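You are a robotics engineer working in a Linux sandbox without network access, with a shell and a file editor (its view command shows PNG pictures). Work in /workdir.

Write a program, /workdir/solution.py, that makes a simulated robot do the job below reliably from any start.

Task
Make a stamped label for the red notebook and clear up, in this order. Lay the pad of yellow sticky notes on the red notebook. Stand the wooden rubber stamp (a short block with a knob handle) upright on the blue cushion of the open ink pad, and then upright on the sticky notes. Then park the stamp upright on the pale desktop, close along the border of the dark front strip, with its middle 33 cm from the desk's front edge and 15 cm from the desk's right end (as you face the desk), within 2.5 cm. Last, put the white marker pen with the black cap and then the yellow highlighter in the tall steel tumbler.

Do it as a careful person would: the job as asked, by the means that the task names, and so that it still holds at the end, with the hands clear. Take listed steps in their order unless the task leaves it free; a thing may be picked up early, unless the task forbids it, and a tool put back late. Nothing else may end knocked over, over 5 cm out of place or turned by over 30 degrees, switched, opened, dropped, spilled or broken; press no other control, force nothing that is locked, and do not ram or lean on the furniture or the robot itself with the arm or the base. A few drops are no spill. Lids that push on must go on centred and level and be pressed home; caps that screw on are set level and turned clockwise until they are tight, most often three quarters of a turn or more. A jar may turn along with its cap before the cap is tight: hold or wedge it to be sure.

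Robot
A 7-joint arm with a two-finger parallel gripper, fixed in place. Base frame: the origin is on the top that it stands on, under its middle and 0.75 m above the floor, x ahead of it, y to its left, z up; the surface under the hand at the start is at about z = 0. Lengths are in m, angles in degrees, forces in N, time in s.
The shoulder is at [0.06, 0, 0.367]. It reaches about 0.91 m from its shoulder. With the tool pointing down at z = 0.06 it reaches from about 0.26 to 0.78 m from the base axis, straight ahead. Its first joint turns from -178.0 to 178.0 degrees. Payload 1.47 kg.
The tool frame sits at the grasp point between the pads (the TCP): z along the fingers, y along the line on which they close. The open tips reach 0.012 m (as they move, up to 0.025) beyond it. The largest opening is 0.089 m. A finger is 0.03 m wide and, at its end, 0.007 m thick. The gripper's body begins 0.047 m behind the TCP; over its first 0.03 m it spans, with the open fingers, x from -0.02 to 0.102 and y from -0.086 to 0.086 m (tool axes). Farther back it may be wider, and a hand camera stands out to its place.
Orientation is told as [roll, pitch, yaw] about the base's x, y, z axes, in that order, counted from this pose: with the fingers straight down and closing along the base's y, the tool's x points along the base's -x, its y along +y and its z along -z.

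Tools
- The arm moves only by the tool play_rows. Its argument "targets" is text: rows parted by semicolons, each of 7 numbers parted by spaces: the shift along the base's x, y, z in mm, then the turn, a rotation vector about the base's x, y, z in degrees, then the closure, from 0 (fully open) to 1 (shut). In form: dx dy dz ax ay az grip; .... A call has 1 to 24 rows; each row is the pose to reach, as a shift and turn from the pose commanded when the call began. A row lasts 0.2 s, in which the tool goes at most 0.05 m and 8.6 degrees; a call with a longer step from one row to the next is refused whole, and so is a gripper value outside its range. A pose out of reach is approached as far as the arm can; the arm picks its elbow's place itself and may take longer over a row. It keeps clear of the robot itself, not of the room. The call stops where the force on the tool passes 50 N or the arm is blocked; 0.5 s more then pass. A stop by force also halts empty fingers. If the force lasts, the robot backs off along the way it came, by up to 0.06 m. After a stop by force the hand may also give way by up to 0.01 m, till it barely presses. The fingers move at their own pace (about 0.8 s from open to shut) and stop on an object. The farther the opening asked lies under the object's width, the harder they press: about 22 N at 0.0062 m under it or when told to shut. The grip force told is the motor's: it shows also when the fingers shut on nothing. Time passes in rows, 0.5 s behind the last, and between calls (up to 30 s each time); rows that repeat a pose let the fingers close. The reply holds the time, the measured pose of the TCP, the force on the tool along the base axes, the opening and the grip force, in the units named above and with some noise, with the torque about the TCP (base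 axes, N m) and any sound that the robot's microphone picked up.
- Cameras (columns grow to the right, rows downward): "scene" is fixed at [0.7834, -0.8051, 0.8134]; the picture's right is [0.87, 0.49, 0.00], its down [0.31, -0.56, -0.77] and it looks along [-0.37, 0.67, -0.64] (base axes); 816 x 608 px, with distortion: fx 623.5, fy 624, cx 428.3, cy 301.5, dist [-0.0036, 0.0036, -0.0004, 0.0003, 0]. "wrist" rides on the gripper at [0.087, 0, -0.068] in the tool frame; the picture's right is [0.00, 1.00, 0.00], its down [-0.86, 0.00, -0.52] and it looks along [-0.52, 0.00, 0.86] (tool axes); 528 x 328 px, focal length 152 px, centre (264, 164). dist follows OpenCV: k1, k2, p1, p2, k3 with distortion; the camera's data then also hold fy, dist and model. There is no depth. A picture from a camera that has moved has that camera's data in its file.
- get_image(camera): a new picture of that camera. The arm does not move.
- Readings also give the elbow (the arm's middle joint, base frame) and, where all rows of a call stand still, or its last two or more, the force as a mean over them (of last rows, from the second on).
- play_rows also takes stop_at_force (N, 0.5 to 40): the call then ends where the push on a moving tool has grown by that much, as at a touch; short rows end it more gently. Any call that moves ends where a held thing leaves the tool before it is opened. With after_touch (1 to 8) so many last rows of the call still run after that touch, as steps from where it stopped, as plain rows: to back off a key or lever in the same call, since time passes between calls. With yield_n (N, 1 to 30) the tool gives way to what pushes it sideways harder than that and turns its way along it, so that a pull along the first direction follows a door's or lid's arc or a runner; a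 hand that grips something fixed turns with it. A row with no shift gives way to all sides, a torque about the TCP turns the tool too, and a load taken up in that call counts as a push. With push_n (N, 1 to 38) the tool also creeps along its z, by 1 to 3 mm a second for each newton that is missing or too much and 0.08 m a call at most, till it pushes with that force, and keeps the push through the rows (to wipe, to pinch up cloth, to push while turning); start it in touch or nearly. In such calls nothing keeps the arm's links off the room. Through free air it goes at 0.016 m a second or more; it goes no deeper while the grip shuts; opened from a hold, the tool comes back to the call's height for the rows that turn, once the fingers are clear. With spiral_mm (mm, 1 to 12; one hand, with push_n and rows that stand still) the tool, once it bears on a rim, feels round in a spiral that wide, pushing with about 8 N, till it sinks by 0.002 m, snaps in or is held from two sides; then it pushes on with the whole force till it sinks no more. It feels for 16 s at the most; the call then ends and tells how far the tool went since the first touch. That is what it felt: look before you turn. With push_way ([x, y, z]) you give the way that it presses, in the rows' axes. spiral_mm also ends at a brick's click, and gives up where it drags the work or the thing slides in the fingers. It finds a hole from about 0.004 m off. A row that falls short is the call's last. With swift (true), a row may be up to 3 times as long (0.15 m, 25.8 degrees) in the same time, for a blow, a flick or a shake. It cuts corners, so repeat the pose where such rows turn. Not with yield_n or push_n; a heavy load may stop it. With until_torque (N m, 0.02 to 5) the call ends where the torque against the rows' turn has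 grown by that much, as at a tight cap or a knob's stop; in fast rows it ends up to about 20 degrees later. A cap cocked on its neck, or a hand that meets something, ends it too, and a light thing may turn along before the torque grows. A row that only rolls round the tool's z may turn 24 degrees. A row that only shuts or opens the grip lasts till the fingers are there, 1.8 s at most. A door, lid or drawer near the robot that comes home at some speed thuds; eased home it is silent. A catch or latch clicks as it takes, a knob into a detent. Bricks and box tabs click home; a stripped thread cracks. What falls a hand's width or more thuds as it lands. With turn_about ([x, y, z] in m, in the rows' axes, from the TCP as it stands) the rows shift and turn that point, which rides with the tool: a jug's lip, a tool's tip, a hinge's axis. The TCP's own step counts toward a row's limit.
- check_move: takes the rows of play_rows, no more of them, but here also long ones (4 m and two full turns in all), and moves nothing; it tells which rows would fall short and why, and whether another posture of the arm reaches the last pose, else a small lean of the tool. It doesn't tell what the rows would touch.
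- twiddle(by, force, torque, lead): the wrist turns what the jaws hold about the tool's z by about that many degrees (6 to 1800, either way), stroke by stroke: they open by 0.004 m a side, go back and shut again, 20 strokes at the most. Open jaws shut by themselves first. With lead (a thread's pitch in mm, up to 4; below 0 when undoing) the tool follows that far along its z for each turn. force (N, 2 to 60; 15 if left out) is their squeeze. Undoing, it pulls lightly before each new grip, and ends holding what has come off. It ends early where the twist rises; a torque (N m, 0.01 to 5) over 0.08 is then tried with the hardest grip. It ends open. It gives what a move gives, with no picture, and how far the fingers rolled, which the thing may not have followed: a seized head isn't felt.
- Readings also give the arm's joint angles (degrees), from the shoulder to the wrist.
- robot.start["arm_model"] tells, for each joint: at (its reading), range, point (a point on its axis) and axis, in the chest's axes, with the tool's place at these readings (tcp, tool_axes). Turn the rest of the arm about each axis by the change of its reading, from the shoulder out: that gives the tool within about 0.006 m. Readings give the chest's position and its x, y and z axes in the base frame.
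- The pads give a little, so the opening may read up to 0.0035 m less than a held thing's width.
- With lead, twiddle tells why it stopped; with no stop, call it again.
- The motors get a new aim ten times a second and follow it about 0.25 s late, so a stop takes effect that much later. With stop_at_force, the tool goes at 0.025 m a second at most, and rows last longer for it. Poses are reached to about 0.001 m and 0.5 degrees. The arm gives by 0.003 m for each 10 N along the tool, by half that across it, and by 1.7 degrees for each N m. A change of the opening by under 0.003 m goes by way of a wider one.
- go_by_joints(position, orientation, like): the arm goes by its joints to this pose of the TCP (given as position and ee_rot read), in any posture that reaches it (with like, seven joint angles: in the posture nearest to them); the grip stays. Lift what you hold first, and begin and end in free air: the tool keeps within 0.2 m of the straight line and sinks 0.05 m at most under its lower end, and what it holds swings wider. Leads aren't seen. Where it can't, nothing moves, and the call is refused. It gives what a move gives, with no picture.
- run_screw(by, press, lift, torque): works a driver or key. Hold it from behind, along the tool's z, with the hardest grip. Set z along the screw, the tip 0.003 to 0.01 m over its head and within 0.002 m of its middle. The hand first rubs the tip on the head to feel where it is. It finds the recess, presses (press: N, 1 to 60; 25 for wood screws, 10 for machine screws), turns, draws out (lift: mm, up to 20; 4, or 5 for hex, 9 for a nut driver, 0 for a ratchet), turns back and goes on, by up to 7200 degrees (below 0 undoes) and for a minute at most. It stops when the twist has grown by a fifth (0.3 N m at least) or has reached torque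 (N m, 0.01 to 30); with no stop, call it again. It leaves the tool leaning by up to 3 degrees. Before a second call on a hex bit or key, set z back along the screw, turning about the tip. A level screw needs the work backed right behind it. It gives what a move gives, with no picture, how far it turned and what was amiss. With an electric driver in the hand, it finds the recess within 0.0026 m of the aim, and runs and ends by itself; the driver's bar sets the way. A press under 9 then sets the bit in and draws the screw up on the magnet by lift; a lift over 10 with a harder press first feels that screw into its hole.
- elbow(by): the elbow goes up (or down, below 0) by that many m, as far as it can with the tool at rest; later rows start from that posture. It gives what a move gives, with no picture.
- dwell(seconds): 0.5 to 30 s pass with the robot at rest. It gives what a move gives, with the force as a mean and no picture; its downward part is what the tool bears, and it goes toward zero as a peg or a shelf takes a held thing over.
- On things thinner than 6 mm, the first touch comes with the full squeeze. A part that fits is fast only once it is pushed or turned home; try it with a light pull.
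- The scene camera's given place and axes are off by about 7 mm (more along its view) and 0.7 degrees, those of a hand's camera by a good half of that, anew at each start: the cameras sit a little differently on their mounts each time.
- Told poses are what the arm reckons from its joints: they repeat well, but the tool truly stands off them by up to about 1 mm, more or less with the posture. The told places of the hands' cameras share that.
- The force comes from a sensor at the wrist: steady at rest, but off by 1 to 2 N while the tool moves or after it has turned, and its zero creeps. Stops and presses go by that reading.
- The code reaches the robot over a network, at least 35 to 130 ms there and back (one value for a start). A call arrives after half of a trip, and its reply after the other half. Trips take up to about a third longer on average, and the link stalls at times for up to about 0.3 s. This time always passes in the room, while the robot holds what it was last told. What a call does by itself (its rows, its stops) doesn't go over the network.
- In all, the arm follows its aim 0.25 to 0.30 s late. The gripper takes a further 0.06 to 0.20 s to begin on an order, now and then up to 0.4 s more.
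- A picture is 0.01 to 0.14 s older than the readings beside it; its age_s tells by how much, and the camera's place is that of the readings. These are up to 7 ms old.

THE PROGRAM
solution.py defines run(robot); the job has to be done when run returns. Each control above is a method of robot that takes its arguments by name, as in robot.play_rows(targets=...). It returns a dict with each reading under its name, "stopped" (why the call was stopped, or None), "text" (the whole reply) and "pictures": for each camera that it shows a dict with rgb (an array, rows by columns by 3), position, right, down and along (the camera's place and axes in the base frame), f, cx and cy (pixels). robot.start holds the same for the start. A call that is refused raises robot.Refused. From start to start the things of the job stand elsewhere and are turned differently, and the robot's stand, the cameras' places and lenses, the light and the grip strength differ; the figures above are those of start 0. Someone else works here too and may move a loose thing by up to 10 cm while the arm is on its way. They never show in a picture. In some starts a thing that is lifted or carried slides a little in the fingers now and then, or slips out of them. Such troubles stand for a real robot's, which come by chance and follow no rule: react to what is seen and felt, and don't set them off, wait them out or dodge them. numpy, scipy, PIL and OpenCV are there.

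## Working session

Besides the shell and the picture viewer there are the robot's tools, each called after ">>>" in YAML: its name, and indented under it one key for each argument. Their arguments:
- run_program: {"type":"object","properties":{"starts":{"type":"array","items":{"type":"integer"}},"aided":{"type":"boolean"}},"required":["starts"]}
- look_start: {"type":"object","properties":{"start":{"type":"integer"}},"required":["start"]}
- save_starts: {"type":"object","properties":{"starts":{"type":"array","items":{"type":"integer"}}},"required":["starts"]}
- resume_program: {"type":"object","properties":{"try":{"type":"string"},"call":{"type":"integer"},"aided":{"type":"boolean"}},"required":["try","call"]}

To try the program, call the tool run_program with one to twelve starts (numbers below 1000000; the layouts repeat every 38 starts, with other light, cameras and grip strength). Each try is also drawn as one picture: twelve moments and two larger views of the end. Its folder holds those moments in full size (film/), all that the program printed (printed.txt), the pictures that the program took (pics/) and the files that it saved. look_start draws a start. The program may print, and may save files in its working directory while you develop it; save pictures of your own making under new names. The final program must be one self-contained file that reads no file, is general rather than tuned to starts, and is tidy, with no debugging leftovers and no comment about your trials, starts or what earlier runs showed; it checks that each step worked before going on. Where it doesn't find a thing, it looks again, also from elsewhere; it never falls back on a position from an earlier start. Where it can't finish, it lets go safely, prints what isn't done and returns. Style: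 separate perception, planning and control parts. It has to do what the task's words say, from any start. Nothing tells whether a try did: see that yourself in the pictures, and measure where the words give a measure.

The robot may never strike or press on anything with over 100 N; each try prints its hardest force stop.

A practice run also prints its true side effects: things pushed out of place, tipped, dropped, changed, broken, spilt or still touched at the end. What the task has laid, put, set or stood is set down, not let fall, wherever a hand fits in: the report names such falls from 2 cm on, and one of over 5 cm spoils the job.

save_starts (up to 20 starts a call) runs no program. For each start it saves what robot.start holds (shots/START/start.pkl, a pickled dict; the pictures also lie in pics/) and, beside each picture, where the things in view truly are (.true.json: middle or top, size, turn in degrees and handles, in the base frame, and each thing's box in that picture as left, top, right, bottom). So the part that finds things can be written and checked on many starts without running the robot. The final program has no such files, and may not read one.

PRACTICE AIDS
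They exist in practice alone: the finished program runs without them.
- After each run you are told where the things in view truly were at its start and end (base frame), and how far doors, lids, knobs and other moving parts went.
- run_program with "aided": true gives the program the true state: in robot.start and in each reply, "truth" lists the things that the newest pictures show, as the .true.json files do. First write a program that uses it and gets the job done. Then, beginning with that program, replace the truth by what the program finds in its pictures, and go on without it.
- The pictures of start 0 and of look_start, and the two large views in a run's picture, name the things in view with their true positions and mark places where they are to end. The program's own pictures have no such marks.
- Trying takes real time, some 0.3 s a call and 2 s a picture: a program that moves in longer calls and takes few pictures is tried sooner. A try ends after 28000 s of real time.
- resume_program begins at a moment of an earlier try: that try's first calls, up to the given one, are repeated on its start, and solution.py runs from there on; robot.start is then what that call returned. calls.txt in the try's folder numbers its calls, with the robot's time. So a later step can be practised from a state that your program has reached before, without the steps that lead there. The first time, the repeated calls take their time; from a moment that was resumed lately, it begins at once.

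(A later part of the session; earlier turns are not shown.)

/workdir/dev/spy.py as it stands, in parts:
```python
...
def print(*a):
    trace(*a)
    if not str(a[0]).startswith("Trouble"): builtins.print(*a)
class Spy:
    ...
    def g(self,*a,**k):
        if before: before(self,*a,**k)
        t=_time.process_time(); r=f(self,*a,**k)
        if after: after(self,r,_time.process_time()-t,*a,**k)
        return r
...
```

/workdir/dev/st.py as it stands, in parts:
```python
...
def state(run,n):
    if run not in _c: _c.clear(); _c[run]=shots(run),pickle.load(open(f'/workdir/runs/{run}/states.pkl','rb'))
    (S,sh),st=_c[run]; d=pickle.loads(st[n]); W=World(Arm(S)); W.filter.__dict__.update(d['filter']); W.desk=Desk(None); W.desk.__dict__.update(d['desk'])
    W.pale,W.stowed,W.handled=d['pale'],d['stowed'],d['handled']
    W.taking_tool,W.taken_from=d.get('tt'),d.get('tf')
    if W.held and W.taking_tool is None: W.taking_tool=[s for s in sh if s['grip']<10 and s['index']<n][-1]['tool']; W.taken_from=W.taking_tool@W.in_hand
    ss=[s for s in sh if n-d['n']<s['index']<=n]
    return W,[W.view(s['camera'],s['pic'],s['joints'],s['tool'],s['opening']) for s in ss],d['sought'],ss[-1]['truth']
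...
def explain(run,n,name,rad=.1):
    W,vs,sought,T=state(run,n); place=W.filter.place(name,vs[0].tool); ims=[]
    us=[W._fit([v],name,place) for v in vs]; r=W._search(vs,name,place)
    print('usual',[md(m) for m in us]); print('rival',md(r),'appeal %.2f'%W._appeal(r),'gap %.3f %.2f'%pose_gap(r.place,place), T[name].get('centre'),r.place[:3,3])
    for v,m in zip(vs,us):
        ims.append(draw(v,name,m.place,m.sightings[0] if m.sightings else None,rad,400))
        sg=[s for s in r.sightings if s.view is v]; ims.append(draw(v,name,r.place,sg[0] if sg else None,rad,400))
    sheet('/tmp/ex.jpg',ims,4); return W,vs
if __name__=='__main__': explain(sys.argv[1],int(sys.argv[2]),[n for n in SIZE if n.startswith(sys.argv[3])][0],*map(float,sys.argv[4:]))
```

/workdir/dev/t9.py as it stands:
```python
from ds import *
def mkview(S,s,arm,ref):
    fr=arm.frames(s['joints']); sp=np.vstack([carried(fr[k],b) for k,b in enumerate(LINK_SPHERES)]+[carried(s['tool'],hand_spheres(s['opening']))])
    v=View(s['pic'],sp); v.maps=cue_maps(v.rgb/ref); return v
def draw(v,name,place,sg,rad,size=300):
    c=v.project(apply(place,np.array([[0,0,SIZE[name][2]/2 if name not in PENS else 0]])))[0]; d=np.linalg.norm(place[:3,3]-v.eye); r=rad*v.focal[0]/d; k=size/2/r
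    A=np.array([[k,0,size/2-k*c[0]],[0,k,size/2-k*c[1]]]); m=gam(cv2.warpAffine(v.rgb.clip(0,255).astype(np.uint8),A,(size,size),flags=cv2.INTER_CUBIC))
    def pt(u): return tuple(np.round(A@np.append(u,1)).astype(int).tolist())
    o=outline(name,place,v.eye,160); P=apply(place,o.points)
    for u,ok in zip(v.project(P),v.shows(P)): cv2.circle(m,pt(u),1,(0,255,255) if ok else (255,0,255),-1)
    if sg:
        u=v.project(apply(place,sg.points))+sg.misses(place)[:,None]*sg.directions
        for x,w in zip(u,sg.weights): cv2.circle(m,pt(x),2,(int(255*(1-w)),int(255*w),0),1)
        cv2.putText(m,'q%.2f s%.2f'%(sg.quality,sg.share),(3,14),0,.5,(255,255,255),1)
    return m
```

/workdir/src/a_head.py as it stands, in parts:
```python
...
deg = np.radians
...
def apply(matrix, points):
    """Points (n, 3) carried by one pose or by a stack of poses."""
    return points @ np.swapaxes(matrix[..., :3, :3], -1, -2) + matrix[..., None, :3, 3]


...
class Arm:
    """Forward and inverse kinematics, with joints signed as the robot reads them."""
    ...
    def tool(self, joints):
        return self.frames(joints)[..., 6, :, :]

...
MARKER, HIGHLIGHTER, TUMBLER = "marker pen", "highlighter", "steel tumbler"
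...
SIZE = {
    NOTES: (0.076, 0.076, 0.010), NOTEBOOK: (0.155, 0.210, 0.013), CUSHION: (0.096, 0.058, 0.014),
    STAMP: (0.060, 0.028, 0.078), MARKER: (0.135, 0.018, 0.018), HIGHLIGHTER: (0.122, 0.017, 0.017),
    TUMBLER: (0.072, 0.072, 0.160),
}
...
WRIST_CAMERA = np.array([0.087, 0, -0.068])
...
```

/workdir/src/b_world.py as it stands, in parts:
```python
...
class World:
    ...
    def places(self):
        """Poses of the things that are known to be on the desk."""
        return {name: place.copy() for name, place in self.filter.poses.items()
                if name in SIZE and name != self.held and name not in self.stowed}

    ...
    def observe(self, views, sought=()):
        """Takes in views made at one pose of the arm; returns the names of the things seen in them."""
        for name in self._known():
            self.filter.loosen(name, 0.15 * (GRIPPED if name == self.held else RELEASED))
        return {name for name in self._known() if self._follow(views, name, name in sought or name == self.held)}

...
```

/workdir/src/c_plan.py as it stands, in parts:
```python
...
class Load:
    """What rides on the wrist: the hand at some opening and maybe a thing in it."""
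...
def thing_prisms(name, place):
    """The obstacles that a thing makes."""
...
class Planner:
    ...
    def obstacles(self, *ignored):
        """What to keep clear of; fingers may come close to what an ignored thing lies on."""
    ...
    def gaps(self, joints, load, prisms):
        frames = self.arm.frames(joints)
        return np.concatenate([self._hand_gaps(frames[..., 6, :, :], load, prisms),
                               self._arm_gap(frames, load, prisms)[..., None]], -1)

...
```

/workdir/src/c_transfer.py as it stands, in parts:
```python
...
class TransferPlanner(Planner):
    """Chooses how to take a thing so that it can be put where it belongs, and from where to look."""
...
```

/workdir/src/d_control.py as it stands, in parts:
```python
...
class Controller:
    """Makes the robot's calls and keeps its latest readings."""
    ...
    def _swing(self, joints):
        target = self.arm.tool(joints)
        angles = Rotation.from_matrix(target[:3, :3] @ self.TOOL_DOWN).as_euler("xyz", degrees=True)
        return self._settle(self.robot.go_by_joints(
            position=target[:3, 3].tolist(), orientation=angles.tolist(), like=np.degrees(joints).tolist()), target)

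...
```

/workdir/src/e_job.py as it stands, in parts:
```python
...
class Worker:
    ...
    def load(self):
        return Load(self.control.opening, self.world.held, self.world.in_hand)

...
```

```bash
cd /workdir && sed -n 1,225p src/a_head.py
```

```text
"""Stamp a label for the red notebook and clear up the desk.

The file has five parts: geometry (poses and the arm's kinematics), perception
(pictures to poses of things), planning (grasps, postures and paths), control
(calls to the robot) and the job itself. Lengths are in metres and angles in
radians, except where the robot's interface asks for other units.
"""
import itertools
from dataclasses import dataclass, replace
from functools import cached_property

import cv2
import numpy as np
from scipy import ndimage
from scipy.spatial import ConvexHull
from scipy.sparse.csgraph import dijkstra
from scipy.spatial.transform import Rotation

deg = np.radians
X, Y, Z = np.eye(3)


class Trouble(Exception):
    """A step didn't work; the caller may look again and retry."""


# =============================================================================
# Geometry
# =============================================================================

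def unit(v):
    v = np.asarray(v, float)
    return v / np.maximum(np.linalg.norm(v, axis=-1, keepdims=True), 1e-12)


def dot(a, b):
    return np.einsum("...i,...i->...", a, b)


def wrap(angle, period=2 * np.pi):
    return (angle + period / 2) % period - period / 2


def heading(angle):
    """Level unit vector(s) at an angle from the x axis."""
    return np.stack([np.cos(angle), np.sin(angle), np.zeros_like(angle, float)], -1)


def bearing(v):
    return np.arctan2(v[..., 1], v[..., 0])


def pose(place=(0, 0, 0), axes=None):
    matrix = np.eye(4)
    matrix[:3, 3] = place
    if axes is not None:
        matrix[:3, :3] = axes
    return matrix


def turn(axis, angle):
    """Pose that turns about an axis through the origin."""
    return pose(axes=Rotation.from_rotvec(np.asarray(axis, float) * angle).as_matrix())


def level_pose(x, y, z, yaw):
    return pose((x, y, z)) @ turn(Z, yaw)


def yaw_of(matrix):
    return bearing(matrix[..., :3, 0])


def shifted(matrix, shift):
    moved = np.array(matrix, float)
    moved[..., :3, 3] += shift
    return moved


def apply(matrix, points):
    """Points (n, 3) carried by one pose or by a stack of poses."""
    return points @ np.swapaxes(matrix[..., :3, :3], -1, -2) + matrix[..., None, :3, 3]


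def pose_gap(a, b):
    """Distance and angle between two poses."""
    angle = Rotation.from_matrix(a[:3, :3] @ b[:3, :3].T).magnitude()
    return np.linalg.norm(a[:3, 3] - b[:3, 3]), angle


def tool_pose(place, azimuth, tilt=0.0, roll=0.0):
    """Tool pointing down, tilted towards an azimuth with the camera on top, then rolled."""
    down = pose(axes=np.diag([1.0, -1.0, -1.0]))
    return pose(place) @ turn(Z, azimuth) @ turn(Y, -tilt) @ down @ turn(Z, roll)


class Arm:
    """Forward and inverse kinematics, with joints signed as the robot reads them."""

    UPPER, UPPER_OFFSET = 0.293, 0.0525
    FORE, FORE_OFFSET = 0.3425, 0.0775
    HAND, HAND_OFFSET = 0.247, 0.076
    LEAST_BEND = deg(4)
    WRIST_ANGLES = deg(np.arange(0, 360, 2.0))

    def __init__(self, start):
        model = start["arm_model"]
        self.shoulder = np.add(start["chest position"], model["point"][0])
        self.limits = deg(model["range"])
        self.links = [
            pose(offset) @ turn(X, deg(twist)) for offset, twist in (
                (self.shoulder, 0), ((0, 0, 0), -90), ((0, -self.UPPER, 0), 90),
                ((self.UPPER_OFFSET, 0, 0), 90), ((self.FORE_OFFSET, -self.FORE, 0), 90),
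                ((0, 0, 0), 90), ((self.HAND_OFFSET, self.HAND, 0), -90))]

    def frames(self, joints):
        """Poses (..., 7, 4, 4) of the links; the last one is the tool's."""
        angles = np.array(joints, float)
        angles[..., 3] = np.pi - angles[..., 3]
        spins = np.zeros(angles.shape + (4, 4))
        spins[..., 0, 0] = spins[..., 1, 1] = np.cos(angles)
        spins[..., 1, 0] = np.sin(angles)
        spins[..., 0, 1] = -spins[..., 1, 0]
        spins[..., 2, 2] = spins[..., 3, 3] = 1
        frames, frame = [], np.eye(4)
        for k, link in enumerate(self.links):
            frame = frame @ link @ spins[..., k, :, :]
            frames.append(frame)
        return np.stack(frames, -3)

    def tool(self, joints):
        return self.frames(joints)[..., 6, :, :]

    def outward(self, place):
        """Azimuth of a place as seen from the shoulder."""
        return bearing(np.asarray(place) - self.shoulder)

    def _triangle(self, wrist):
        """Line from shoulder to wrist, its normals, and the two links' angles to it."""
        upper = np.hypot(self.UPPER, self.UPPER_OFFSET)
        fore = np.hypot(self.FORE, self.FORE_OFFSET)
        span = np.linalg.norm(wrist - self.shoulder, axis=-1)
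        line = (wrist - self.shoulder) / span[..., None]
        up = unit(Z - line * line[..., 2:])
        at_shoulder = np.arccos((upper ** 2 + span ** 2 - fore ** 2) / (2 * upper * span))
        at_wrist = np.arccos((fore ** 2 + span ** 2 - upper ** 2) / (2 * fore * span))
        at_wrist[at_shoulder + at_wrist < self.LEAST_BEND] = np.nan
        return (line, up, np.cross(line, up),
                at_shoulder + np.arctan2(self.UPPER_OFFSET, self.UPPER),
                at_wrist + np.arctan2(self.FORE_OFFSET, self.FORE))

    @np.errstate(invalid="ignore")
    def postures(self, tools, swivels=None):
        """Joint angles (n, m, 7) and elbow swivels (n, m) for n tool poses; nan where none.

        The last joint's angle is swept. With swivels, only the postures nearest
        to these elbow angles are kept, for either way round of the wrist.
        """
        x, y, z, place = (tools[:, None, :3, k] for k in range(4))
        last = np.broadcast_to(np.tile(self.WRIST_ANGLES, 2), (len(tools), 2 * len(self.WRIST_ANGLES)))
        side = np.broadcast_to(np.repeat([1.0, -1.0], len(self.WRIST_ANGLES)), last.shape)

        def solve():
            offset = np.cos(last)[..., None] * x - np.sin(last)[..., None] * y
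            axis6 = np.cross(offset, z)
            triangle = self._triangle(place - self.HAND * z - self.HAND_OFFSET * offset)
            line, up, across, _, fore_angle = triangle
            a, b = dot(up, axis6), dot(across, axis6)
            spread = np.arccos(dot(line, axis6) / np.tan(fore_angle) / np.hypot(a, b))
            return axis6, triangle, wrap(np.arctan2(b, a) + side * spread)

        axis6, (line, up, across, upper_angle, fore_angle), swivel = solve()
        if swivels is not None:
            wanted = np.tile(swivels, 2)[:, None]
            ways = np.repeat([1.0, -1.0], len(swivels))[:, None]

            def nearest(miss):
                return np.argmin(np.nan_to_num(miss, nan=9), -1)[..., None]

            miss = np.where(side[:, None] == ways, abs(swivel[:, None] - wanted), np.nan)
            finer = last[0][nearest(miss)] + deg(np.linspace(-1, 1, 9))
            last, side = finer.reshape(len(tools), -1), np.repeat(ways, 9)
            miss = abs(solve()[2].reshape(finer.shape) - wanted)
            last, side = np.take_along_axis(finer, nearest(miss), -1)[..., 0], ways[:, 0]
            axis6, (line, up, across, upper_angle, fore_angle), swivel = solve()

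        bulge = np.cos(swivel)[..., None] * up + np.sin(swivel)[..., None] * across
        axis3 = np.cos(upper_angle)[..., None] * line + np.sin(upper_angle)[..., None] * bulge
        axis5 = np.cos(fore_angle)[..., None] * line - np.sin(fore_angle)[..., None] * bulge
        axis4 = np.cross(bulge, line)
        axis2 = unit(np.cross(Z, axis3))
        axis2 = np.where(dot(axis2, axis4)[..., None] < 0, -axis2, axis2)

        def between(a, b, axis):
            return np.arctan2(dot(np.cross(a, b), axis), dot(a, b))

        joints = np.stack([
            between(Y, axis2, Z), between(Z, axis3, axis2), between(axis2, axis4, axis3),
            upper_angle + fore_angle, between(axis4, axis6, axis5), between(axis5, z, axis6),
            wrap(last)], -1)
        joints[~(self.leeway(joints) > 0)] = np.nan
        return joints, swivel

    def leeway(self, joints):
        """Smallest angle that is left to any joint's end."""
        return np.minimum(joints - self.limits[:, 0], self.limits[:, 1] - joints).min(-1)

    def bend(self, joints):
        """How far the elbow is from being stretched."""
        return (joints[..., 3] - np.arctan2(self.UPPER_OFFSET, self.UPPER)
                - np.arctan2(self.FORE_OFFSET, self.FORE))

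    def nearest(self, tool, joints):
        """The posture for a tool pose that is nearest to the given joint angles, or None."""
        options = self.postures(tool[None])[0][0]
        effort = np.linalg.norm(options - joints, axis=1)
        return None if np.isnan(effort).all() else options[np.nanargmin(effort)]


# Shapes. A thing's frame has its origin in the middle of its foot, x along its
# length and z up; a pen's origin is its middle, with x towards the cap.

NOTES, NOTEBOOK, CUSHION, STAMP = "sticky notes", "notebook", "ink pad", "rubber stamp"
MARKER, HIGHLIGHTER, TUMBLER = "marker pen", "highlighter", "steel tumbler"
PENS = (MARKER, HIGHLIGHTER)
```

```bash
cd /workdir && cat src/d_control.py; cd dev; python3 sheet.py 032_start164 3 $(ls ../runs/032_start164/pics/*.png | sed 's/.*\///; s/_wrist.png/w/; s/_scene.png/s/; s/^0*//' | tr '\n' ' ' | cut -d' ' -f52-60); ls ../runs/032_start164/pics/*.png | wc -l; ls ../runs/032_start164/film
```

```text
# =============================================================================
# Control
# =============================================================================

class Controller:
    """Makes the robot's calls and keeps its latest readings."""

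    TOOL_DOWN = np.diag([-1.0, 1.0, -1.0])
    MOST_ROWS = 24

    def __init__(self, robot, arm):
        self.robot, self.arm = robot, arm
        self.readings = robot.start
        self.aim = self.tool
        self.closure = 1 - min(self.opening / FULL_OPENING, 1)

    @property
    def tool(self):
        turned = Rotation.from_euler("xyz", self.readings["ee_rot"], degrees=True).as_matrix()
        return pose(self.readings["position"], turned @ self.TOOL_DOWN)

    @property
    def joints(self):
        return deg(self.readings["joint angles"])

    @property
    def opening(self):
        return self.readings["finger_gap"]

    def _settle(self, reply, target):
        """Takes in a reply; tells whether the tool came to its target."""
        self.readings = reply
        distance, angle = pose_gap(self.tool, target)
        arrived = not reply["stopped"] and distance < 0.004 and angle < deg(2)
        self.aim = target if arrived else self.tool
        return arrived

    def _play(self, targets, **options):
        for first in range(0, len(targets), self.MOST_ROWS):
            batch, rows = targets[first:first + self.MOST_ROWS], []
            for target in batch:
                shift = 1000 * (target[:3, 3] - self.aim[:3, 3])
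                spin = Rotation.from_matrix(target[:3, :3] @ self.aim[:3, :3].T).as_rotvec(degrees=True)
                rows.append(" ".join(f"{value:.3f}" for value in (*shift, *spin, self.closure)))
            if not self._settle(self.robot.play_rows(targets="; ".join(rows), **options), batch[-1]):
                return False
        return True

    def _line(self, start, target, step):
        distance, angle = pose_gap(start, target)
        spin = Rotation.from_matrix(target[:3, :3] @ start[:3, :3].T).as_rotvec()
        return [pose(start[:3, 3] + part * (target[:3, 3] - start[:3, 3]),
                     Rotation.from_rotvec(part * spin).as_matrix() @ start[:3, :3])
                for part in np.linspace(0, 1, int(max(distance / step, angle / deg(6))) + 2)[1:]]

    def slide(self, target, step=0.02, touch=None):
        """Moves the tool in a straight line; tells whether it arrived.

        With touch, the move ends where the push on the tool has grown by that force.
        """
        options = {"stop_at_force": touch} if touch else {}
        for _ in range(2):
            arrived = self._play(self._line(self.aim, target, step), **options)
            if arrived or self.readings["stopped"]:
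                break
        return arrived

    def wipe(self, shift, force):
        """Moves the tool along a level top while it presses down on it."""
        self._play(self._line(self.aim, shifted(self.aim, shift), 0.004), push_n=force, push_way=[0, 0, -1])
        self.aim = self.tool

    def _swing(self, joints):
        target = self.arm.tool(joints)
        angles = Rotation.from_matrix(target[:3, :3] @ self.TOOL_DOWN).as_euler("xyz", degrees=True)
        return self._settle(self.robot.go_by_joints(
            position=target[:3, 3].tolist(), orientation=angles.tolist(), like=np.degrees(joints).tolist()), target)

    def _trace(self, start, end):
        stops = [self.aim, *self.arm.tool(np.linspace(start, end, 4)[1:])]
        return self._play([target for a, b in zip(stops, stops[1:]) for target in self._line(a, b, 0.02)])

    def follow(self, goal):
        """Moves all joints evenly to a posture; tells whether the tool arrived.

        The robot refuses joint moves close to things. There, rows trace the same way.
        """
        count = int(np.abs(goal - self.joints).max() / deg(12)) + 2
        path, done = np.linspace(self.joints, goal, count + 1), 0
        while done < count:
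            for end in sorted({count, count - 1, (done + count) // 2, done + 1} - {done}, reverse=True):
                try:
                    arrived = self._swing(path[end])
                    break
                except self.robot.Refused:
                    continue
            else:
                arrived = self._trace(path[done], path[end])
            if not arrived:
                return False
            done = end
        return True

    def set_opening(self, opening):
        closure = float(np.clip(1 - opening / FULL_OPENING, 0, 1))
        if abs(closure - self.closure) > 0.01:
            self.closure = closure
            self._play([self.aim])
            if self.readings["stopped"]:
                self._play([self.aim])

    def wait(self):
        """Lets a moment pass and takes new readings."""
        self.readings = self.robot.dwell(seconds=0.5)

    def picture(self, camera):
        return self.robot.get_image(camera=camera)["pictures"][camera]
252
00_0s.png
01_403s.png
02_476s.png
03_515s.png
04_553s.png
05_571s.png
06_596s.png
07_611s.png
08_628s.png
09_637s.png
10_644s.png
11_652s.png
```

```bash
cd /workdir && sed -n 225,353p src/a_head.py; cd dev; export OMP_NUM_THREADS=1 OPENBLAS_NUM_THREADS=1; cat > g1.py <<'EOF'
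from st import *
run='032_start164'
W,vs,so,T=state(run,170); W.observe(vs,so); W.false_places={n:[] for n in SIZE}; W.dropped=None
log=pickle.load(open(f'/workdir/runs/{run}/log.pkl','rb'))
P=TransferPlanner(W.arm,W); pr=P.obstacles(); tp=thing_prisms(TUMBLER,W.places()[TUMBLER])
print(W.places()[TUMBLER][:3,3])
last=None
for k in range(163,181):
    n,kw,r=log[k]
    if 'joint angles' not in r: continue
    q=deg(r['joint angles'])
    if last is not None:
        path=np.linspace(last,q,12); g=P.gaps(path,Load(.036),tp)
        print(k,n[:4],np.round(r['joint angles']).astype(int),'hand',(g[:,1]*1000).round().astype(int),'arm',int(g[:,3].min()*1000),[ (t['centre'],t.get('tilt')) for t in r.get('truth',[]) if t['name']==TUMBLER], r['text'][:0])
    last=q
print(log[175][2]['text'][:400])
EOF
python3 g1.py
```

```text
PENS = (MARKER, HIGHLIGHTER)
SIZE = {
    NOTES: (0.076, 0.076, 0.010), NOTEBOOK: (0.155, 0.210, 0.013), CUSHION: (0.096, 0.058, 0.014),
    STAMP: (0.060, 0.028, 0.078), MARKER: (0.135, 0.018, 0.018), HIGHLIGHTER: (0.122, 0.017, 0.017),
    TUMBLER: (0.072, 0.072, 0.160),
}
SYMMETRY = {NOTES: 90, NOTEBOOK: 180, STAMP: 180, TUMBLER: 10}
BLOCK_HEIGHT, KNOB_HEIGHT, KNOB_RADIUS = 0.021, 0.064, 0.015
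BLOCK = (*SIZE[STAMP][:2], BLOCK_HEIGHT)
CASE_HALF, LID_OFFSET, LID_FLOOR, LID_RIM = (0.054, 0.036), 0.072, 0.005, 0.012
TUMBLER_BORE, TUMBLER_FLOOR = 0.031, 0.007
FULL_OPENING, FINGER_HALF_WIDTH = 0.089, 0.015
OPEN_WIDTH = {NOTES: FULL_OPENING, STAMP: 0.062, MARKER: 0.036, HIGHLIGHTER: 0.036}
HELD_WIDTH = {NOTES: 0.076, STAMP: 0.030, MARKER: 0.018, HIGHLIGHTER: 0.017}
WRIST_CAMERA = np.array([0.087, 0, -0.068])


def beads(path, radius, spacing):
    """Spheres (x, y, z, radius) strung along a polyline."""
    path = np.asarray(path, float)
    centres = [path[:1]]
    for a, b in zip(path, path[1:]):
        centres.append(np.linspace(a, b, int(np.ceil(np.linalg.norm(b - a) / spacing)) + 1)[1:])
    centres = np.vstack(centres)
    return np.column_stack([centres, np.full(len(centres), radius)])


def carried(matrix, spheres):
    """Spheres moved by one pose or by a stack of poses."""
    centres = apply(matrix, spheres[:, :3])
    return np.concatenate([centres, np.broadcast_to(spheres[:, 3:], centres.shape[:-1] + (1,))], -1)


def mutual_gap(a, b):
    squares = (dot(a[..., :3], a[..., :3])[..., :, None] + dot(b[..., :3], b[..., :3])[..., None, :]
               - 2 * a[..., :3] @ np.swapaxes(b[..., :3], -1, -2))
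    return (np.sqrt(np.maximum(squares, 0)) - a[..., :, None, 3] - b[..., None, :, 3]).min((-1, -2))


LINK_SPHERES = [
    beads([(0, 0, -0.23), (0, 0, 0)], 0.053, 0.046),
    beads([(0, 0, 0.08), (0, -0.11, 0.08), (0, -0.11, 0), (0, -0.21, 0)], 0.050, 0.055),
    beads([(0, 0, -0.04), (0.0525, 0, 0)], 0.048, 0.07),
    beads([(0, 0, 0.07), (0.0775, -0.07, 0.07), (0.0775, -0.08, 0), (0.0775, -0.16, 0)], 0.046, 0.04),
    np.vstack([beads([(0, 0, -0.14)], 0.042, 1),
               beads([(0, 0.03, -0.1), (0, 0.06, -0.07), (0, 0.06, 0)], 0.033, 0.035)]),
    beads([(0, 0, 0.03), (0, 0, -0.01), (0.076, -0.005, 0), (0.076, 0.085, 0)], 0.043, 0.04),
]


def fingertip(opening):
    """How far the fingers' ends reach beyond the TCP; they ride on swinging links."""
    return np.sqrt(0.055 ** 2 - (opening / 2 - 0.009) ** 2) - 0.030


def finger_spheres(opening):
    tip, face = fingertip(opening), opening / 2
    finger = [(x, face + 0.0035, tip - back, 0.0035)
              for x in (-0.0115, 0, 0.0115) for back in (0.0035, 0.011)]
    finger += [(x, face + 0.007, tip - back, 0.007) for x in (-0.008, 0.008) for back in (0.021, 0.032)]
    finger += [(0, face + 0.011, tip - 0.046, 0.014), (0, face + 0.02, tip - 0.059, 0.013),
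               (0, face + 0.029, tip - 0.074, 0.013)]
    return np.vstack([finger, np.multiply(finger, (1, -1, 1, 1))])


PALM_SPHERES = np.array(
    [(x, y, -0.055, 0.009) for x in (-0.013, 0.013) for y in np.linspace(-0.045, 0.045, 7)]
    + [(0, y, z, r) for z, r in ((-0.082, 0.031), (-0.12, 0.04)) for y in (-0.022, 0.022)]
    + [(0.087, 0, -0.072, 0.023), (0.06, 0, -0.097, 0.014), (-0.038, 0, -0.105, 0.028),
       (0, -0.042, -0.162, 0.017)])


def hand_spheres(opening):
    return np.vstack([finger_spheres(opening), PALM_SPHERES])


def thing_spheres(name):
    """Spheres that fill a thing which can be carried."""
    length, width, height = SIZE[name]
    if name in PENS:
        end = (length - width) / 2
        return beads([(-end, 0, 0), (end, 0, 0)], width / 2, 0.015)
    radius = min(height, BLOCK_HEIGHT) / 2
    spheres = [(x * (length / 2 - radius / 2), y * (width / 2 - radius / 2), radius, radius)
               for x in (-1, 0, 1) for y in (-1, 1)]
    if name == STAMP:
        spheres += [(0, 0, 0.04, 0.011), (0, 0, KNOB_HEIGHT, KNOB_RADIUS)]
    return np.array(spheres)


def gripped(name, place, tool, width):
    """A thing's pose in the tool's frame once the fingers have drawn it to their middle, and where they touch it."""
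    in_hand, contact = np.linalg.inv(tool) @ place, (fingertip(width) - 0.008) * Z
    middle = np.zeros(3)
    if name == STAMP:
        knob, middle = apply(in_hand, KNOB_HEIGHT * Z[None])[0], BLOCK_HEIGHT / 2 * Z
        if np.linalg.norm(knob - contact) < 0.025:
            return shifted(in_hand, -knob[1] * Y), knob * (1, 0, 1)
    axis = in_hand[:3, 0 if name in PENS else np.abs(in_hand[1, :3]).argmax()]
    spin = Rotation.align_vectors(axis * ((1, 0, 1) if name in PENS else (0, 1, 0)), axis)[0].as_matrix()
    in_hand = pose(contact, spin) @ pose(-contact) @ in_hand
    return shifted(in_hand, -apply(in_hand, middle[None])[0, 1] * Y), contact


@dataclass
class Prism:
    """Upright obstacle: a rectangle grown by a radius, between two heights, maybe bored out."""
    frame: np.ndarray
    half: tuple
    radius: float
    bottom: float
    top: float
    bore: float = 0.0

    def distance(self, points):
        offset = points[..., :2] - self.frame[:2, 3]
        local = np.abs(offset @ heading(yaw_of(self.frame) + np.array([0, np.pi / 2]))[:, :2].T) - self.half
        outside = np.maximum(local, 0)
        across = np.hypot(outside[..., 0], outside[..., 1]) + np.minimum(np.maximum(local[..., 0], local[..., 1]), 0)
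        across = np.maximum(across - self.radius, self.bore - across) if self.bore else across - self.radius
        along = np.maximum(self.bottom - points[..., 2], points[..., 2] - self.top)
        return np.hypot(np.maximum(across, 0), np.maximum(along, 0)) + np.minimum(np.maximum(across, along), 0)


STAND = [
    Prism(pose((0, 0.0475, 0)), (0.135, 0.1775), 0.013, 0.057, 0.113),
    Prism(pose(), (0, 0), 0.11, 0.0, 0.07),
    Prism(pose((-0.10, 0.175, 0)), (0, 0), 0.035, 0.10, 2.0),
]
[ 0.322  0.138 -0.001]
165 go_b [ 24   7  11 133 -17  48  15] hand [37 29 23 20 21 23 26 32 39 48 59 71] arm 59 [([0.321, 0.138, 0.08], 0)] 
166 go_b [ 50   6   6 149 -39  41 143] hand [71 59 48 40 34 29 27 26 26 26 30 36] arm 79 [([0.321, 0.138, 0.08], 0)] 
168 go_b [ 39  50  49 123 113 -78   0] hand [ 36  62 106 150 181 196 192 171 138 104  85  69] arm 77 [([0.321, 0.138, 0.08], 0)] 
169 go_b [ 42  57  44 121 109 -75   3] hand [69 69 69 69 69 69 69 69 69 66 64 61] arm 77 [([0.321, 0.138, 0.08], 0)] 
171 play [ 42  57  44 121 108 -75   3] hand [61 61 61 61 61 61 61 61 61 61 61 61] arm 79 [([0.321, 0.138, 0.08], 0)] 
172 play [ 42  61  38 122 102 -70   6] hand [61 57 53 49 45 41 38 34 31 28 25 23] arm 79 [([0.321, 0.138, 0.08], 0)] 
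173 play [ 43  57  43 121 109 -74   4] hand [23 25 28 31 34 38 41 45 49 53 57 61] arm 79 [([0.321, 0.138, 0.08], 0)] 
174 go_b [ 40  49  48 123 114 -76  -1] hand [61 63 66 68 69 69 69 69 69 69 69 68] arm 78 [([0.321, 0.138, 0.08], 0)] 
175 go_b [ 54   6   2 148 -38  41 142] hand [ 68  85 105 138 170 191 194 180 148 105  62  37] arm 78 [([0.255, 0.191, 0.065], 63)] 
177 go_b [ 48  14   4 142 -24  39 115] hand [37 38 39 39 40 39 38 36 35 35 35 35] arm 87 [([0.255, 0.191, 0.065], 63)] 
179 play [ 48  14   4 142 -24  39 115] hand [35 35 35 35 35 35 35 35 35 35 35 35] arm 87 [([0.255, 0.191, 0.065], 63)] 
180 play [ 49  22   0 143 -29  30 119] hand [35 32 30 27 25 23 22 20 19 18 16 15] arm 79 [([0.214, 0.104, 0.036], 89)] 
time_s: 315.4
position: [0.2969, 0.2356, 0.1258]
ee_rot: [0.2, 25.0, 126.3]
force: [-0.6, 0.5, 0.4]
wrist_torque: [-0.04, -0.08, 0.01]
finger_gap: 0.0361
grasp_force: 0.1
joint angles: [54.2, 6.5, 1.5, 148.3, -37.8, 40.7, 141.8]
elbow: [0.1091, 0.0701, 0.652]
chest position: [-0.0001, -0.0, 0.3671]
chest axes: [[1.0, 0.0, 0.0], [0.0, 1.0, 0.0], [0.0, 0.0, 1.0]]
```

```bash
cd /workdir/dev; export OMP_NUM_THREADS=1 OPENBLAS_NUM_THREADS=1; cat > g2.py <<'EOF'
from st import *
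run='032_start164'
log=pickle.load(open(f'/workdir/runs/{run}/log.pkl','rb')); arm=Arm(log[0][2])
np.set_printoptions(suppress=True,linewidth=200)
for a,b in ((166,168),(174,175)):
    q0,q1=deg(log[a][2]['joint angles']),deg(log[b][2]['joint angles'])
    print(b,log[b][1],log[b][2]['time_s']-log[a][2]['time_s'])
    for t in arm.tool(np.linspace(q0,q1,9)): print((t[:3,3]*1000).round(),(apply(t,WRIST_CAMERA[None])[0]*1000).round())
for k in range(168,182):
    print(k,[(t['name'][:6],t.get('centre'),t.get('tilt')) for t in log[k][2].get('truth',[]) if t['name'] in (TUMBLER,MARKER)])
EOF
python3 g2.py; grep -n "^17[0-9]" ../runs/032_start164/calls.txt | cut -c1-150; ls ../runs/032_start164/pics | grep png | sed -n 40,56p | tr '\n' ' '
```

```text
168 {'position': [0.2605174016843579, 0.25785981061192503, 0.13603608608600298], 'orientation': [-6.361109362927034e-14, 38.010563011392605, 136.01532961318216], 'like': [36.89901040266984, 51.43369622517892, 50.79486972413035, 123.54513902224548, 112.13742055722436, -78.8614686833622, 0.0]} 6.600000000000023
[296. 235. 128.] [325. 194. 227.]
[256. 326. 110.] [309. 267. 188.]
[244. 408. 114.] [306. 336. 170.]
[259. 465. 126.] [320. 383. 167.]
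[292. 485. 134.] [342. 394. 173.]
[324. 463. 132.] [357. 369. 180.]
[335. 407. 122.] [350. 322. 190.]
[313. 332. 118.] [320. 272. 210.]
[260. 258. 135.] [279. 239. 243.]
175 {'position': [0.29667286382631747, 0.2354774509608967, 0.1260902308828461], 'orientation': [-1.2722218725854067e-14, 25.00000000000002, 126.21229168445645], 'like': [54.98535090927399, 6.4159896234806455, 0.7113273927852426, 148.4469417439577, -37.95811141400968, 40.52670389105301, 142.00000000000003]} 4.599999999999966
[262. 259. 135.] [280. 239. 243.]
[315. 331. 118.] [322. 272. 211.]
[338. 405. 121.] [353. 321. 191.]
[327. 461. 130.] [360. 368. 180.]
[296. 482. 131.] [345. 392. 172.]
[264. 463. 123.] [324. 381. 166.]
[248. 407. 111.] [310. 335. 168.]
[259. 326. 109.] [312. 268. 187.]
[297. 236. 126.] [327. 195. 224.]
168 [('marker', [0.333, 0.152, 0.072], 90), ('steel ', [0.321, 0.138, 0.08], 0)]
169 [('marker', [0.333, 0.152, 0.072], 90), ('steel ', [0.321, 0.138, 0.08], 0)]
170 [('marker', [0.333, 0.152, 0.072], 90), ('steel ', [0.321, 0.138, 0.08], 0)]
171 [('marker', [0.333, 0.152, 0.072], 90), ('steel ', [0.321, 0.138, 0.08], 0)]
172 [('marker', [0.333, 0.152, 0.072], 90), ('steel ', [0.321, 0.138, 0.08], 0)]
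173 [('marker', [0.333, 0.152, 0.072], 90), ('steel ', [0.321, 0.138, 0.08], 0)]
174 [('marker', [0.333, 0.152, 0.072], 90), ('steel ', [0.321, 0.138, 0.08], 0)]
175 [('marker', [0.255, 0.196, 0.041], 92), ('steel ', [0.255, 0.191, 0.065], 63)]
176 [('marker', [0.255, 0.196, 0.041], 92), ('steel ', [0.255, 0.191, 0.065], 63)]
177 [('marker', [0.255, 0.196, 0.041], 92), ('steel ', [0.255, 0.191, 0.065], 63)]
178 [('marker', [0.255, 0.196, 0.041], 92), ('steel ', [0.255, 0.191, 0.065], 63)]
179 [('marker', [0.255, 0.196, 0.041], 92), ('steel ', [0.255, 0.191, 0.065], 63)]
180 [('marker', [0.223, 0.107, 0.012], 128), ('steel ', [0.214, 0.104, 0.036], 89)]
181 [('marker', [0.223, 0.107, 0.012], 128), ('steel ', [0.214, 0.104, 0.036], 89)]
170:170 303.8 s get_image
171:171 305.1 s play_rows
172:172 308.4 s play_rows
173:173 309.6 s play_rows
174:174 310.8 s go_by_joints
175:175 315.4 s go_by_joints
176:176 315.5 s get_image
177:177 317.9 s go_by_joints
178:178 317.9 s get_image
179:179 319.1 s play_rows
120_wrist.png 123_wrist.png 124_scene.png 130_wrist.png 134_wrist.png 136_wrist.png 138_wrist.png 142_wrist.png 145_wrist.png 148_wrist.png 151_wrist.png 154_wrist.png 162_wrist.png 164_wrist.png 167_wrist.png 169_wrist.png 172_wrist.png 
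```

```bash
cd /workdir && cat src/a_head.py src/d_control.py > solution.py && cat >> solution.py <<'EOF'

def run(robot):
    import pickle
    S=pickle.load(open('/workdir/runs/032_start164/log.pkl','rb'))[0][2]
    arm=Arm(S)
    if 'joint angles' not in robot.start: robot.start=robot.dwell(seconds=.5)
    c=Controller(robot,arm)
    goal=deg([54.985,6.416,0.711,148.447,-37.958,40.527,142.0])
    for q in np.linspace(c.joints,goal,4)[1:]:
        t=c.readings['time_s']; c._swing(q); print(round(c.readings['time_s']-t,1),c.readings['joint angles'])
    r=robot.get_image(camera='scene'); print([(t['centre'],t.get('tilt')) for t in r['truth'] if t['name']==TUMBLER])
EOF
cd dev; export OMP_NUM_THREADS=1 OPENBLAS_NUM_THREADS=1; cat > g3.py <<'EOF'
from st import *
import glob
rows=[]
for d in sorted(glob.glob('/workdir/runs/03[12]*')+glob.glob('/workdir/runs/028*')):
    log=pickle.load(open(d+'/log.pkl','rb')); arm=Arm(log[0][2]); last=None
    for k,(n,kw,r) in enumerate(log):
        if n=='go_by_joints' and last is not None:
            q0,q1=deg(last['joint angles']),deg(r['joint angles']); p=arm.tool(np.linspace(q0,q1,30))[:,:3,3]
            u=p[-1]-p[0]; s=np.clip((p-p[0])@u/max(u@u,1e-9),0,1); dev=np.linalg.norm(p-p[0]-s[:,None]*u,axis=1).max()
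            rows.append((dev,min(p[0,2],p[-1,2])-p[:,2].min(),np.degrees(abs(q1-q0)).max(),r['time_s']-last['time_s'],log[k-1][0]=='go_by_joints',np.linalg.norm(np.diff(p,axis=0),axis=1).sum()))
        if 'joint angles' in r: last=r
R=np.array(rows); np.set_printoptions(suppress=True,precision=2,linewidth=150)
print(len(R),'dev>',[(t,int((R[:,0]>t).sum())) for t in (.1,.12,.15,.18,.2)],'sink>',[(t,int((R[:,1]>t).sum())) for t in (.02,.03,.04,.05)])
print(R[(R[:,0]>.17)|(R[:,1]>.045)])
B=R[(R[:,4]>0)&(R[:,2]>100)]; print(B[np.argsort(B[:,2])][::3])
EOF
python3 g3.py
```

```text
1593 dev> [(0.1, 40), (0.12, 23), (0.15, 9), (0.18, 5), (0.2, 3)] sink> [(0.02, 63), (0.03, 41), (0.04, 17), (0.05, 13)]
[[  0.1    0.07  77.5    2.3    1.     0.27]
 [  0.06   0.05 285.     6.9    0.     0.19]
 [  0.19   0.01  48.3    2.6    1.     0.97]
 [  0.11   0.09  75.9    2.5    1.     0.29]
 [  0.1    0.08  73.4    2.3    1.     0.28]
 [  0.08   0.05  66.8    2.2    0.     0.22]
 [  0.11   0.06  76.4    2.5    0.     0.23]
 [  0.29   0.   175.8    6.7    1.     0.71]
 [  0.06   0.05  77.     2.5    0.     0.29]
 [  0.06   0.05 123.8    3.4    0.     0.32]
 [  0.06   0.05  70.8    2.3    0.     0.18]
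 [  0.13   0.07 101.     2.8    1.     0.3 ]
 [  0.1    0.06  84.3    2.6    0.     0.27]
 [  0.18   0.   153.3    4.     0.     0.75]
 [  0.23   0.02 151.9    6.6    0.     0.56]
 [  0.23   0.02 151.7    4.6    1.     0.55]
 [  0.1    0.09 137.4    3.5    1.     0.23]
 [  0.06   0.06 119.9    3.3    0.     0.24]
 [  0.08   0.05  63.8    2.2    0.     0.23]
 [  0.06   0.05 135.7    3.6    0.     0.2 ]]
[[  0.04   0.02 100.9    2.7    1.     0.18]
 [  0.06   0.01 101.2    2.9    1.     0.35]
 [  0.02   0.   103.9    2.9    1.     0.22]
 [  0.01   0.   105.4    2.9    1.     0.15]
 [  0.04   0.   114.     3.4    1.     0.37]
 [  0.01   0.   127.8    3.3    1.     0.14]
 [  0.09   0.   133.5    3.8    1.     0.45]
 [  0.1    0.09 137.4    3.5    1.     0.23]
 [  0.03   0.01 146.1    3.6    1.     0.14]
 [  0.04   0.01 146.4    3.7    1.     0.16]
 [  0.01   0.   147.8    3.7    1.     0.09]
 [  0.03   0.   148.6    3.8    1.     0.14]
 [  0.29   0.   175.8    6.7    1.     0.71]
 [  0.05   0.03 263.8    5.9    1.     0.36]]
```

>>> resume_program:
  try: "032_start164"
  call: 174
  aided: true

```text
start 164: the program ran to its end; ended at 315 s after 4 calls; force stops 0; side effects: none; picture: runs/033_start164/film.png
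truly, at the start (base frame, m): sticky notes middle [0.602, -0.358, 0.005], turned 177.0 degrees; notebook middle [0.458, -0.158, 0.007], turned -178.0 degrees; rubber stamp middle [0.7, -0.126, 0.039], turned 0.0 degrees; ink pad top [0.64, 0.076, 0.014], turned 169.0 degrees; marker pen middle [0.262, 0.003, 0.009], turned -8.0 degrees; steel tumbler middle [0.321, 0.138, 0.08], turned 140.0 degrees; highlighter middle [0.091, -0.21, 0.009], turned -152.0 degrees
truly, at the end (base frame, m): sticky notes middle [0.456, -0.159, 0.018], turned -178.0 degrees; notebook middle [0.458, -0.158, 0.007], turned -178.0 degrees; rubber stamp middle [0.752, -0.059, 0.039], turned 178.0 degrees; ink pad top [0.641, 0.076, 0.014], turned 169.0 degrees; marker pen middle [0.334, 0.151, 0.072], turned -127.0 degrees; steel tumbler middle [0.321, 0.138, 0.08], turned 140.0 degrees; highlighter middle [0.371, 0.153, 0.061], turned 109.0 degrees; left charger spring contact middle [0.339, 0.304, 0.02], slid to -0.0 (shut 0.0, open 0.004); battery charger middle [0.359, 0.29, 0.012], turned 6.0 degrees; disc write button middle [0.194, 0.2, 0.032], slid to -0.0 (shut 0.0, open 0.002); right charger spring contact middle [0.375, 0.308, 0.02], slid to -0.0 (shut 0.0, open 0.004); rechargeable cell middle [0.417, 0.199, 0.007], turned -6.0 degrees; disc writer lid middle [0.14, 0.293, 0.048], turned to -0.0 degrees (shut 0.0, open 100.0); rechargeable cell middle [0.438, 0.184, 0.007], turned 5.0 degrees; disc writer middle [0.14, 0.286, 0.022], turned 0.0 degrees; rechargeable cell middle [0.457, 0.3, 0.007], turned 24.0 degrees
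truly, parts that move: black disc case lid turns from 0 (shut) to 170 (open) degrees: -0 at the start, -0 to -0 on the way, -0 at the end; white disc case lid turns from 0 (shut) to 170 (open) degrees: -0 at the start, -0 to -0 on the way, -0 at the end; disc write button slides from 0 (shut) to 2 (open) mm: -0 at the start, -0 to -0 on the way, -0 at the end; disc writer lid turns from 0 (shut) to 100 (open) degrees: -0 at the start, -0 to -0 on the way, -0 at the end; right charger spring contact slides from 0 (shut) to 4 (open) mm: -0 at the start, -0 to -0 on the way, -0 at the end; left charger spring contact slides from 0 (shut) to 4 (open) mm: -0 at the start, -0 to -0 on the way, -0 at the end
2.0 [45.3, 35.4, 31.5, 131.3, 63.4, -37.8, 47.0]
1.9 [49.9, 20.9, 16.7, 140.0, 15.5, 1.1, 91.7]
1.8 [54.3, 6.4, 1.3, 148.5, -37.8, 40.4, 141.7]
[([0.321, 0.138, 0.08], 0)]
```

```bash
cd /workdir && sed -i 's/np.linspace(c.joints,goal,4)\[1:\]/np.linspace(c.joints,goal,2)[1:]/' solution.py
```

```text
(no output)
```

>>> resume_program:
  try: "032_start164"
  call: 174
  aided: true

```text
start 164: the program ran to its end; ended at 313 s after 2 calls; force stops 0; side effects: none; picture: runs/034_start164/film.png
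truly, at the start (base frame, m): sticky notes middle [0.602, -0.358, 0.005], turned 177.0 degrees; notebook middle [0.458, -0.158, 0.007], turned -178.0 degrees; rubber stamp middle [0.7, -0.126, 0.039], turned 0.0 degrees; ink pad top [0.64, 0.076, 0.014], turned 169.0 degrees; marker pen middle [0.262, 0.003, 0.009], turned -8.0 degrees; steel tumbler middle [0.321, 0.138, 0.08], turned 140.0 degrees; highlighter middle [0.091, -0.21, 0.009], turned -152.0 degrees
truly, at the end (base frame, m): sticky notes middle [0.456, -0.159, 0.018], turned -178.0 degrees; notebook middle [0.458, -0.158, 0.007], turned -178.0 degrees; rubber stamp middle [0.752, -0.059, 0.039], turned 178.0 degrees; ink pad top [0.641, 0.076, 0.014], turned 169.0 degrees; marker pen middle [0.334, 0.151, 0.072], turned -127.0 degrees; steel tumbler middle [0.321, 0.138, 0.08], turned 140.0 degrees; highlighter middle [0.371, 0.153, 0.061], turned 109.0 degrees; left charger spring contact middle [0.339, 0.304, 0.02], slid to -0.0 (shut 0.0, open 0.004); battery charger middle [0.359, 0.29, 0.012], turned 6.0 degrees; disc write button middle [0.194, 0.2, 0.032], slid to -0.0 (shut 0.0, open 0.002); right charger spring contact middle [0.375, 0.308, 0.02], slid to -0.0 (shut 0.0, open 0.004); rechargeable cell middle [0.417, 0.199, 0.007], turned -6.0 degrees; disc writer lid middle [0.14, 0.293, 0.048], turned to -0.0 degrees (shut 0.0, open 100.0); rechargeable cell middle [0.438, 0.184, 0.007], turned 5.0 degrees; disc writer middle [0.14, 0.286, 0.022], turned 0.0 degrees; rechargeable cell middle [0.457, 0.3, 0.007], turned 24.0 degrees
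truly, parts that move: disc write button slides from 0 (shut) to 2 (open) mm: -0 at the start, -0 to -0 on the way, -0 at the end; left charger spring contact slides from 0 (shut) to 4 (open) mm: -0 at the start, -0 to -0 on the way, -0 at the end; disc writer lid turns from 0 (shut) to 100 (open) degrees: -0 at the start, -0 to -0 on the way, -0 at the end; right charger spring contact slides from 0 (shut) to 4 (open) mm: -0 at the start, -0 to -0 on the way, -0 at the end
4.0 [54.4, 6.3, 1.2, 148.5, -37.9, 40.4, 141.9]
[([0.321, 0.138, 0.08], 0)]
```

```bash
cd /workdir && grep -n -B3 -A3 "#175 " runs/032_start164/trace.txt | cut -c1-170; cd dev; export OMP_NUM_THREADS=1; cat > g4.py <<'EOF'
from st import *
import sys
run=sys.argv[1]
log=pickle.load(open(f'/workdir/runs/{run}/log.pkl','rb')); ims=[]
for k in map(int,sys.argv[2:]):
    p=list(log[k][2]['pictures'].values())[0]; im=cv2.resize(p['rgb'][...,::-1],(528,328)).copy(); cv2.putText(im,str(k),(4,18),0,.6,(0,255,0),2); ims.append(im)
while len(ims)%2: ims.append(ims[0]*0)
cv2.imwrite('/tmp/ex.jpg',np.vstack([np.hstack(ims[k:k+2]) for k in range(0,len(ims),2)]))
EOF
python3 g4.py 032_start164 164 167 170 176
```

```text
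239-   #174 go_b t310.8 p[262, 258, 135] F[0.2, 0.1, 0.0] g36.1/0 q[40, 49, 48, 123, 114, -76, -1] dq2  
240-   MOVED marker pen [0.333 0.152 0.072] -126.0 -> [0.255 0.196 0.041] 145.0
241-   MOVED steel tumbler [0.321 0.138 0.08 ] 140.0 -> [0.255 0.191 0.065] 118.0
242:   #175 go_b t315.4 p[297, 236, 126] F[-0.6, 0.5, 0.4] g36.1/0 q[54, 6, 2, 148, -38, 41, 142] dq1  
243-   #176 look w 0.3s seen hi | highli e[1, 0, -2] y136/137 t0/108
244- approach highlighter
245-   #177 go_b t317.9 p[297, 250, 97] F[-0.7, 0.7, -0.2] g36.1/0 q[48, 14, 4, 142, -24, 39, 115] dq2  
```

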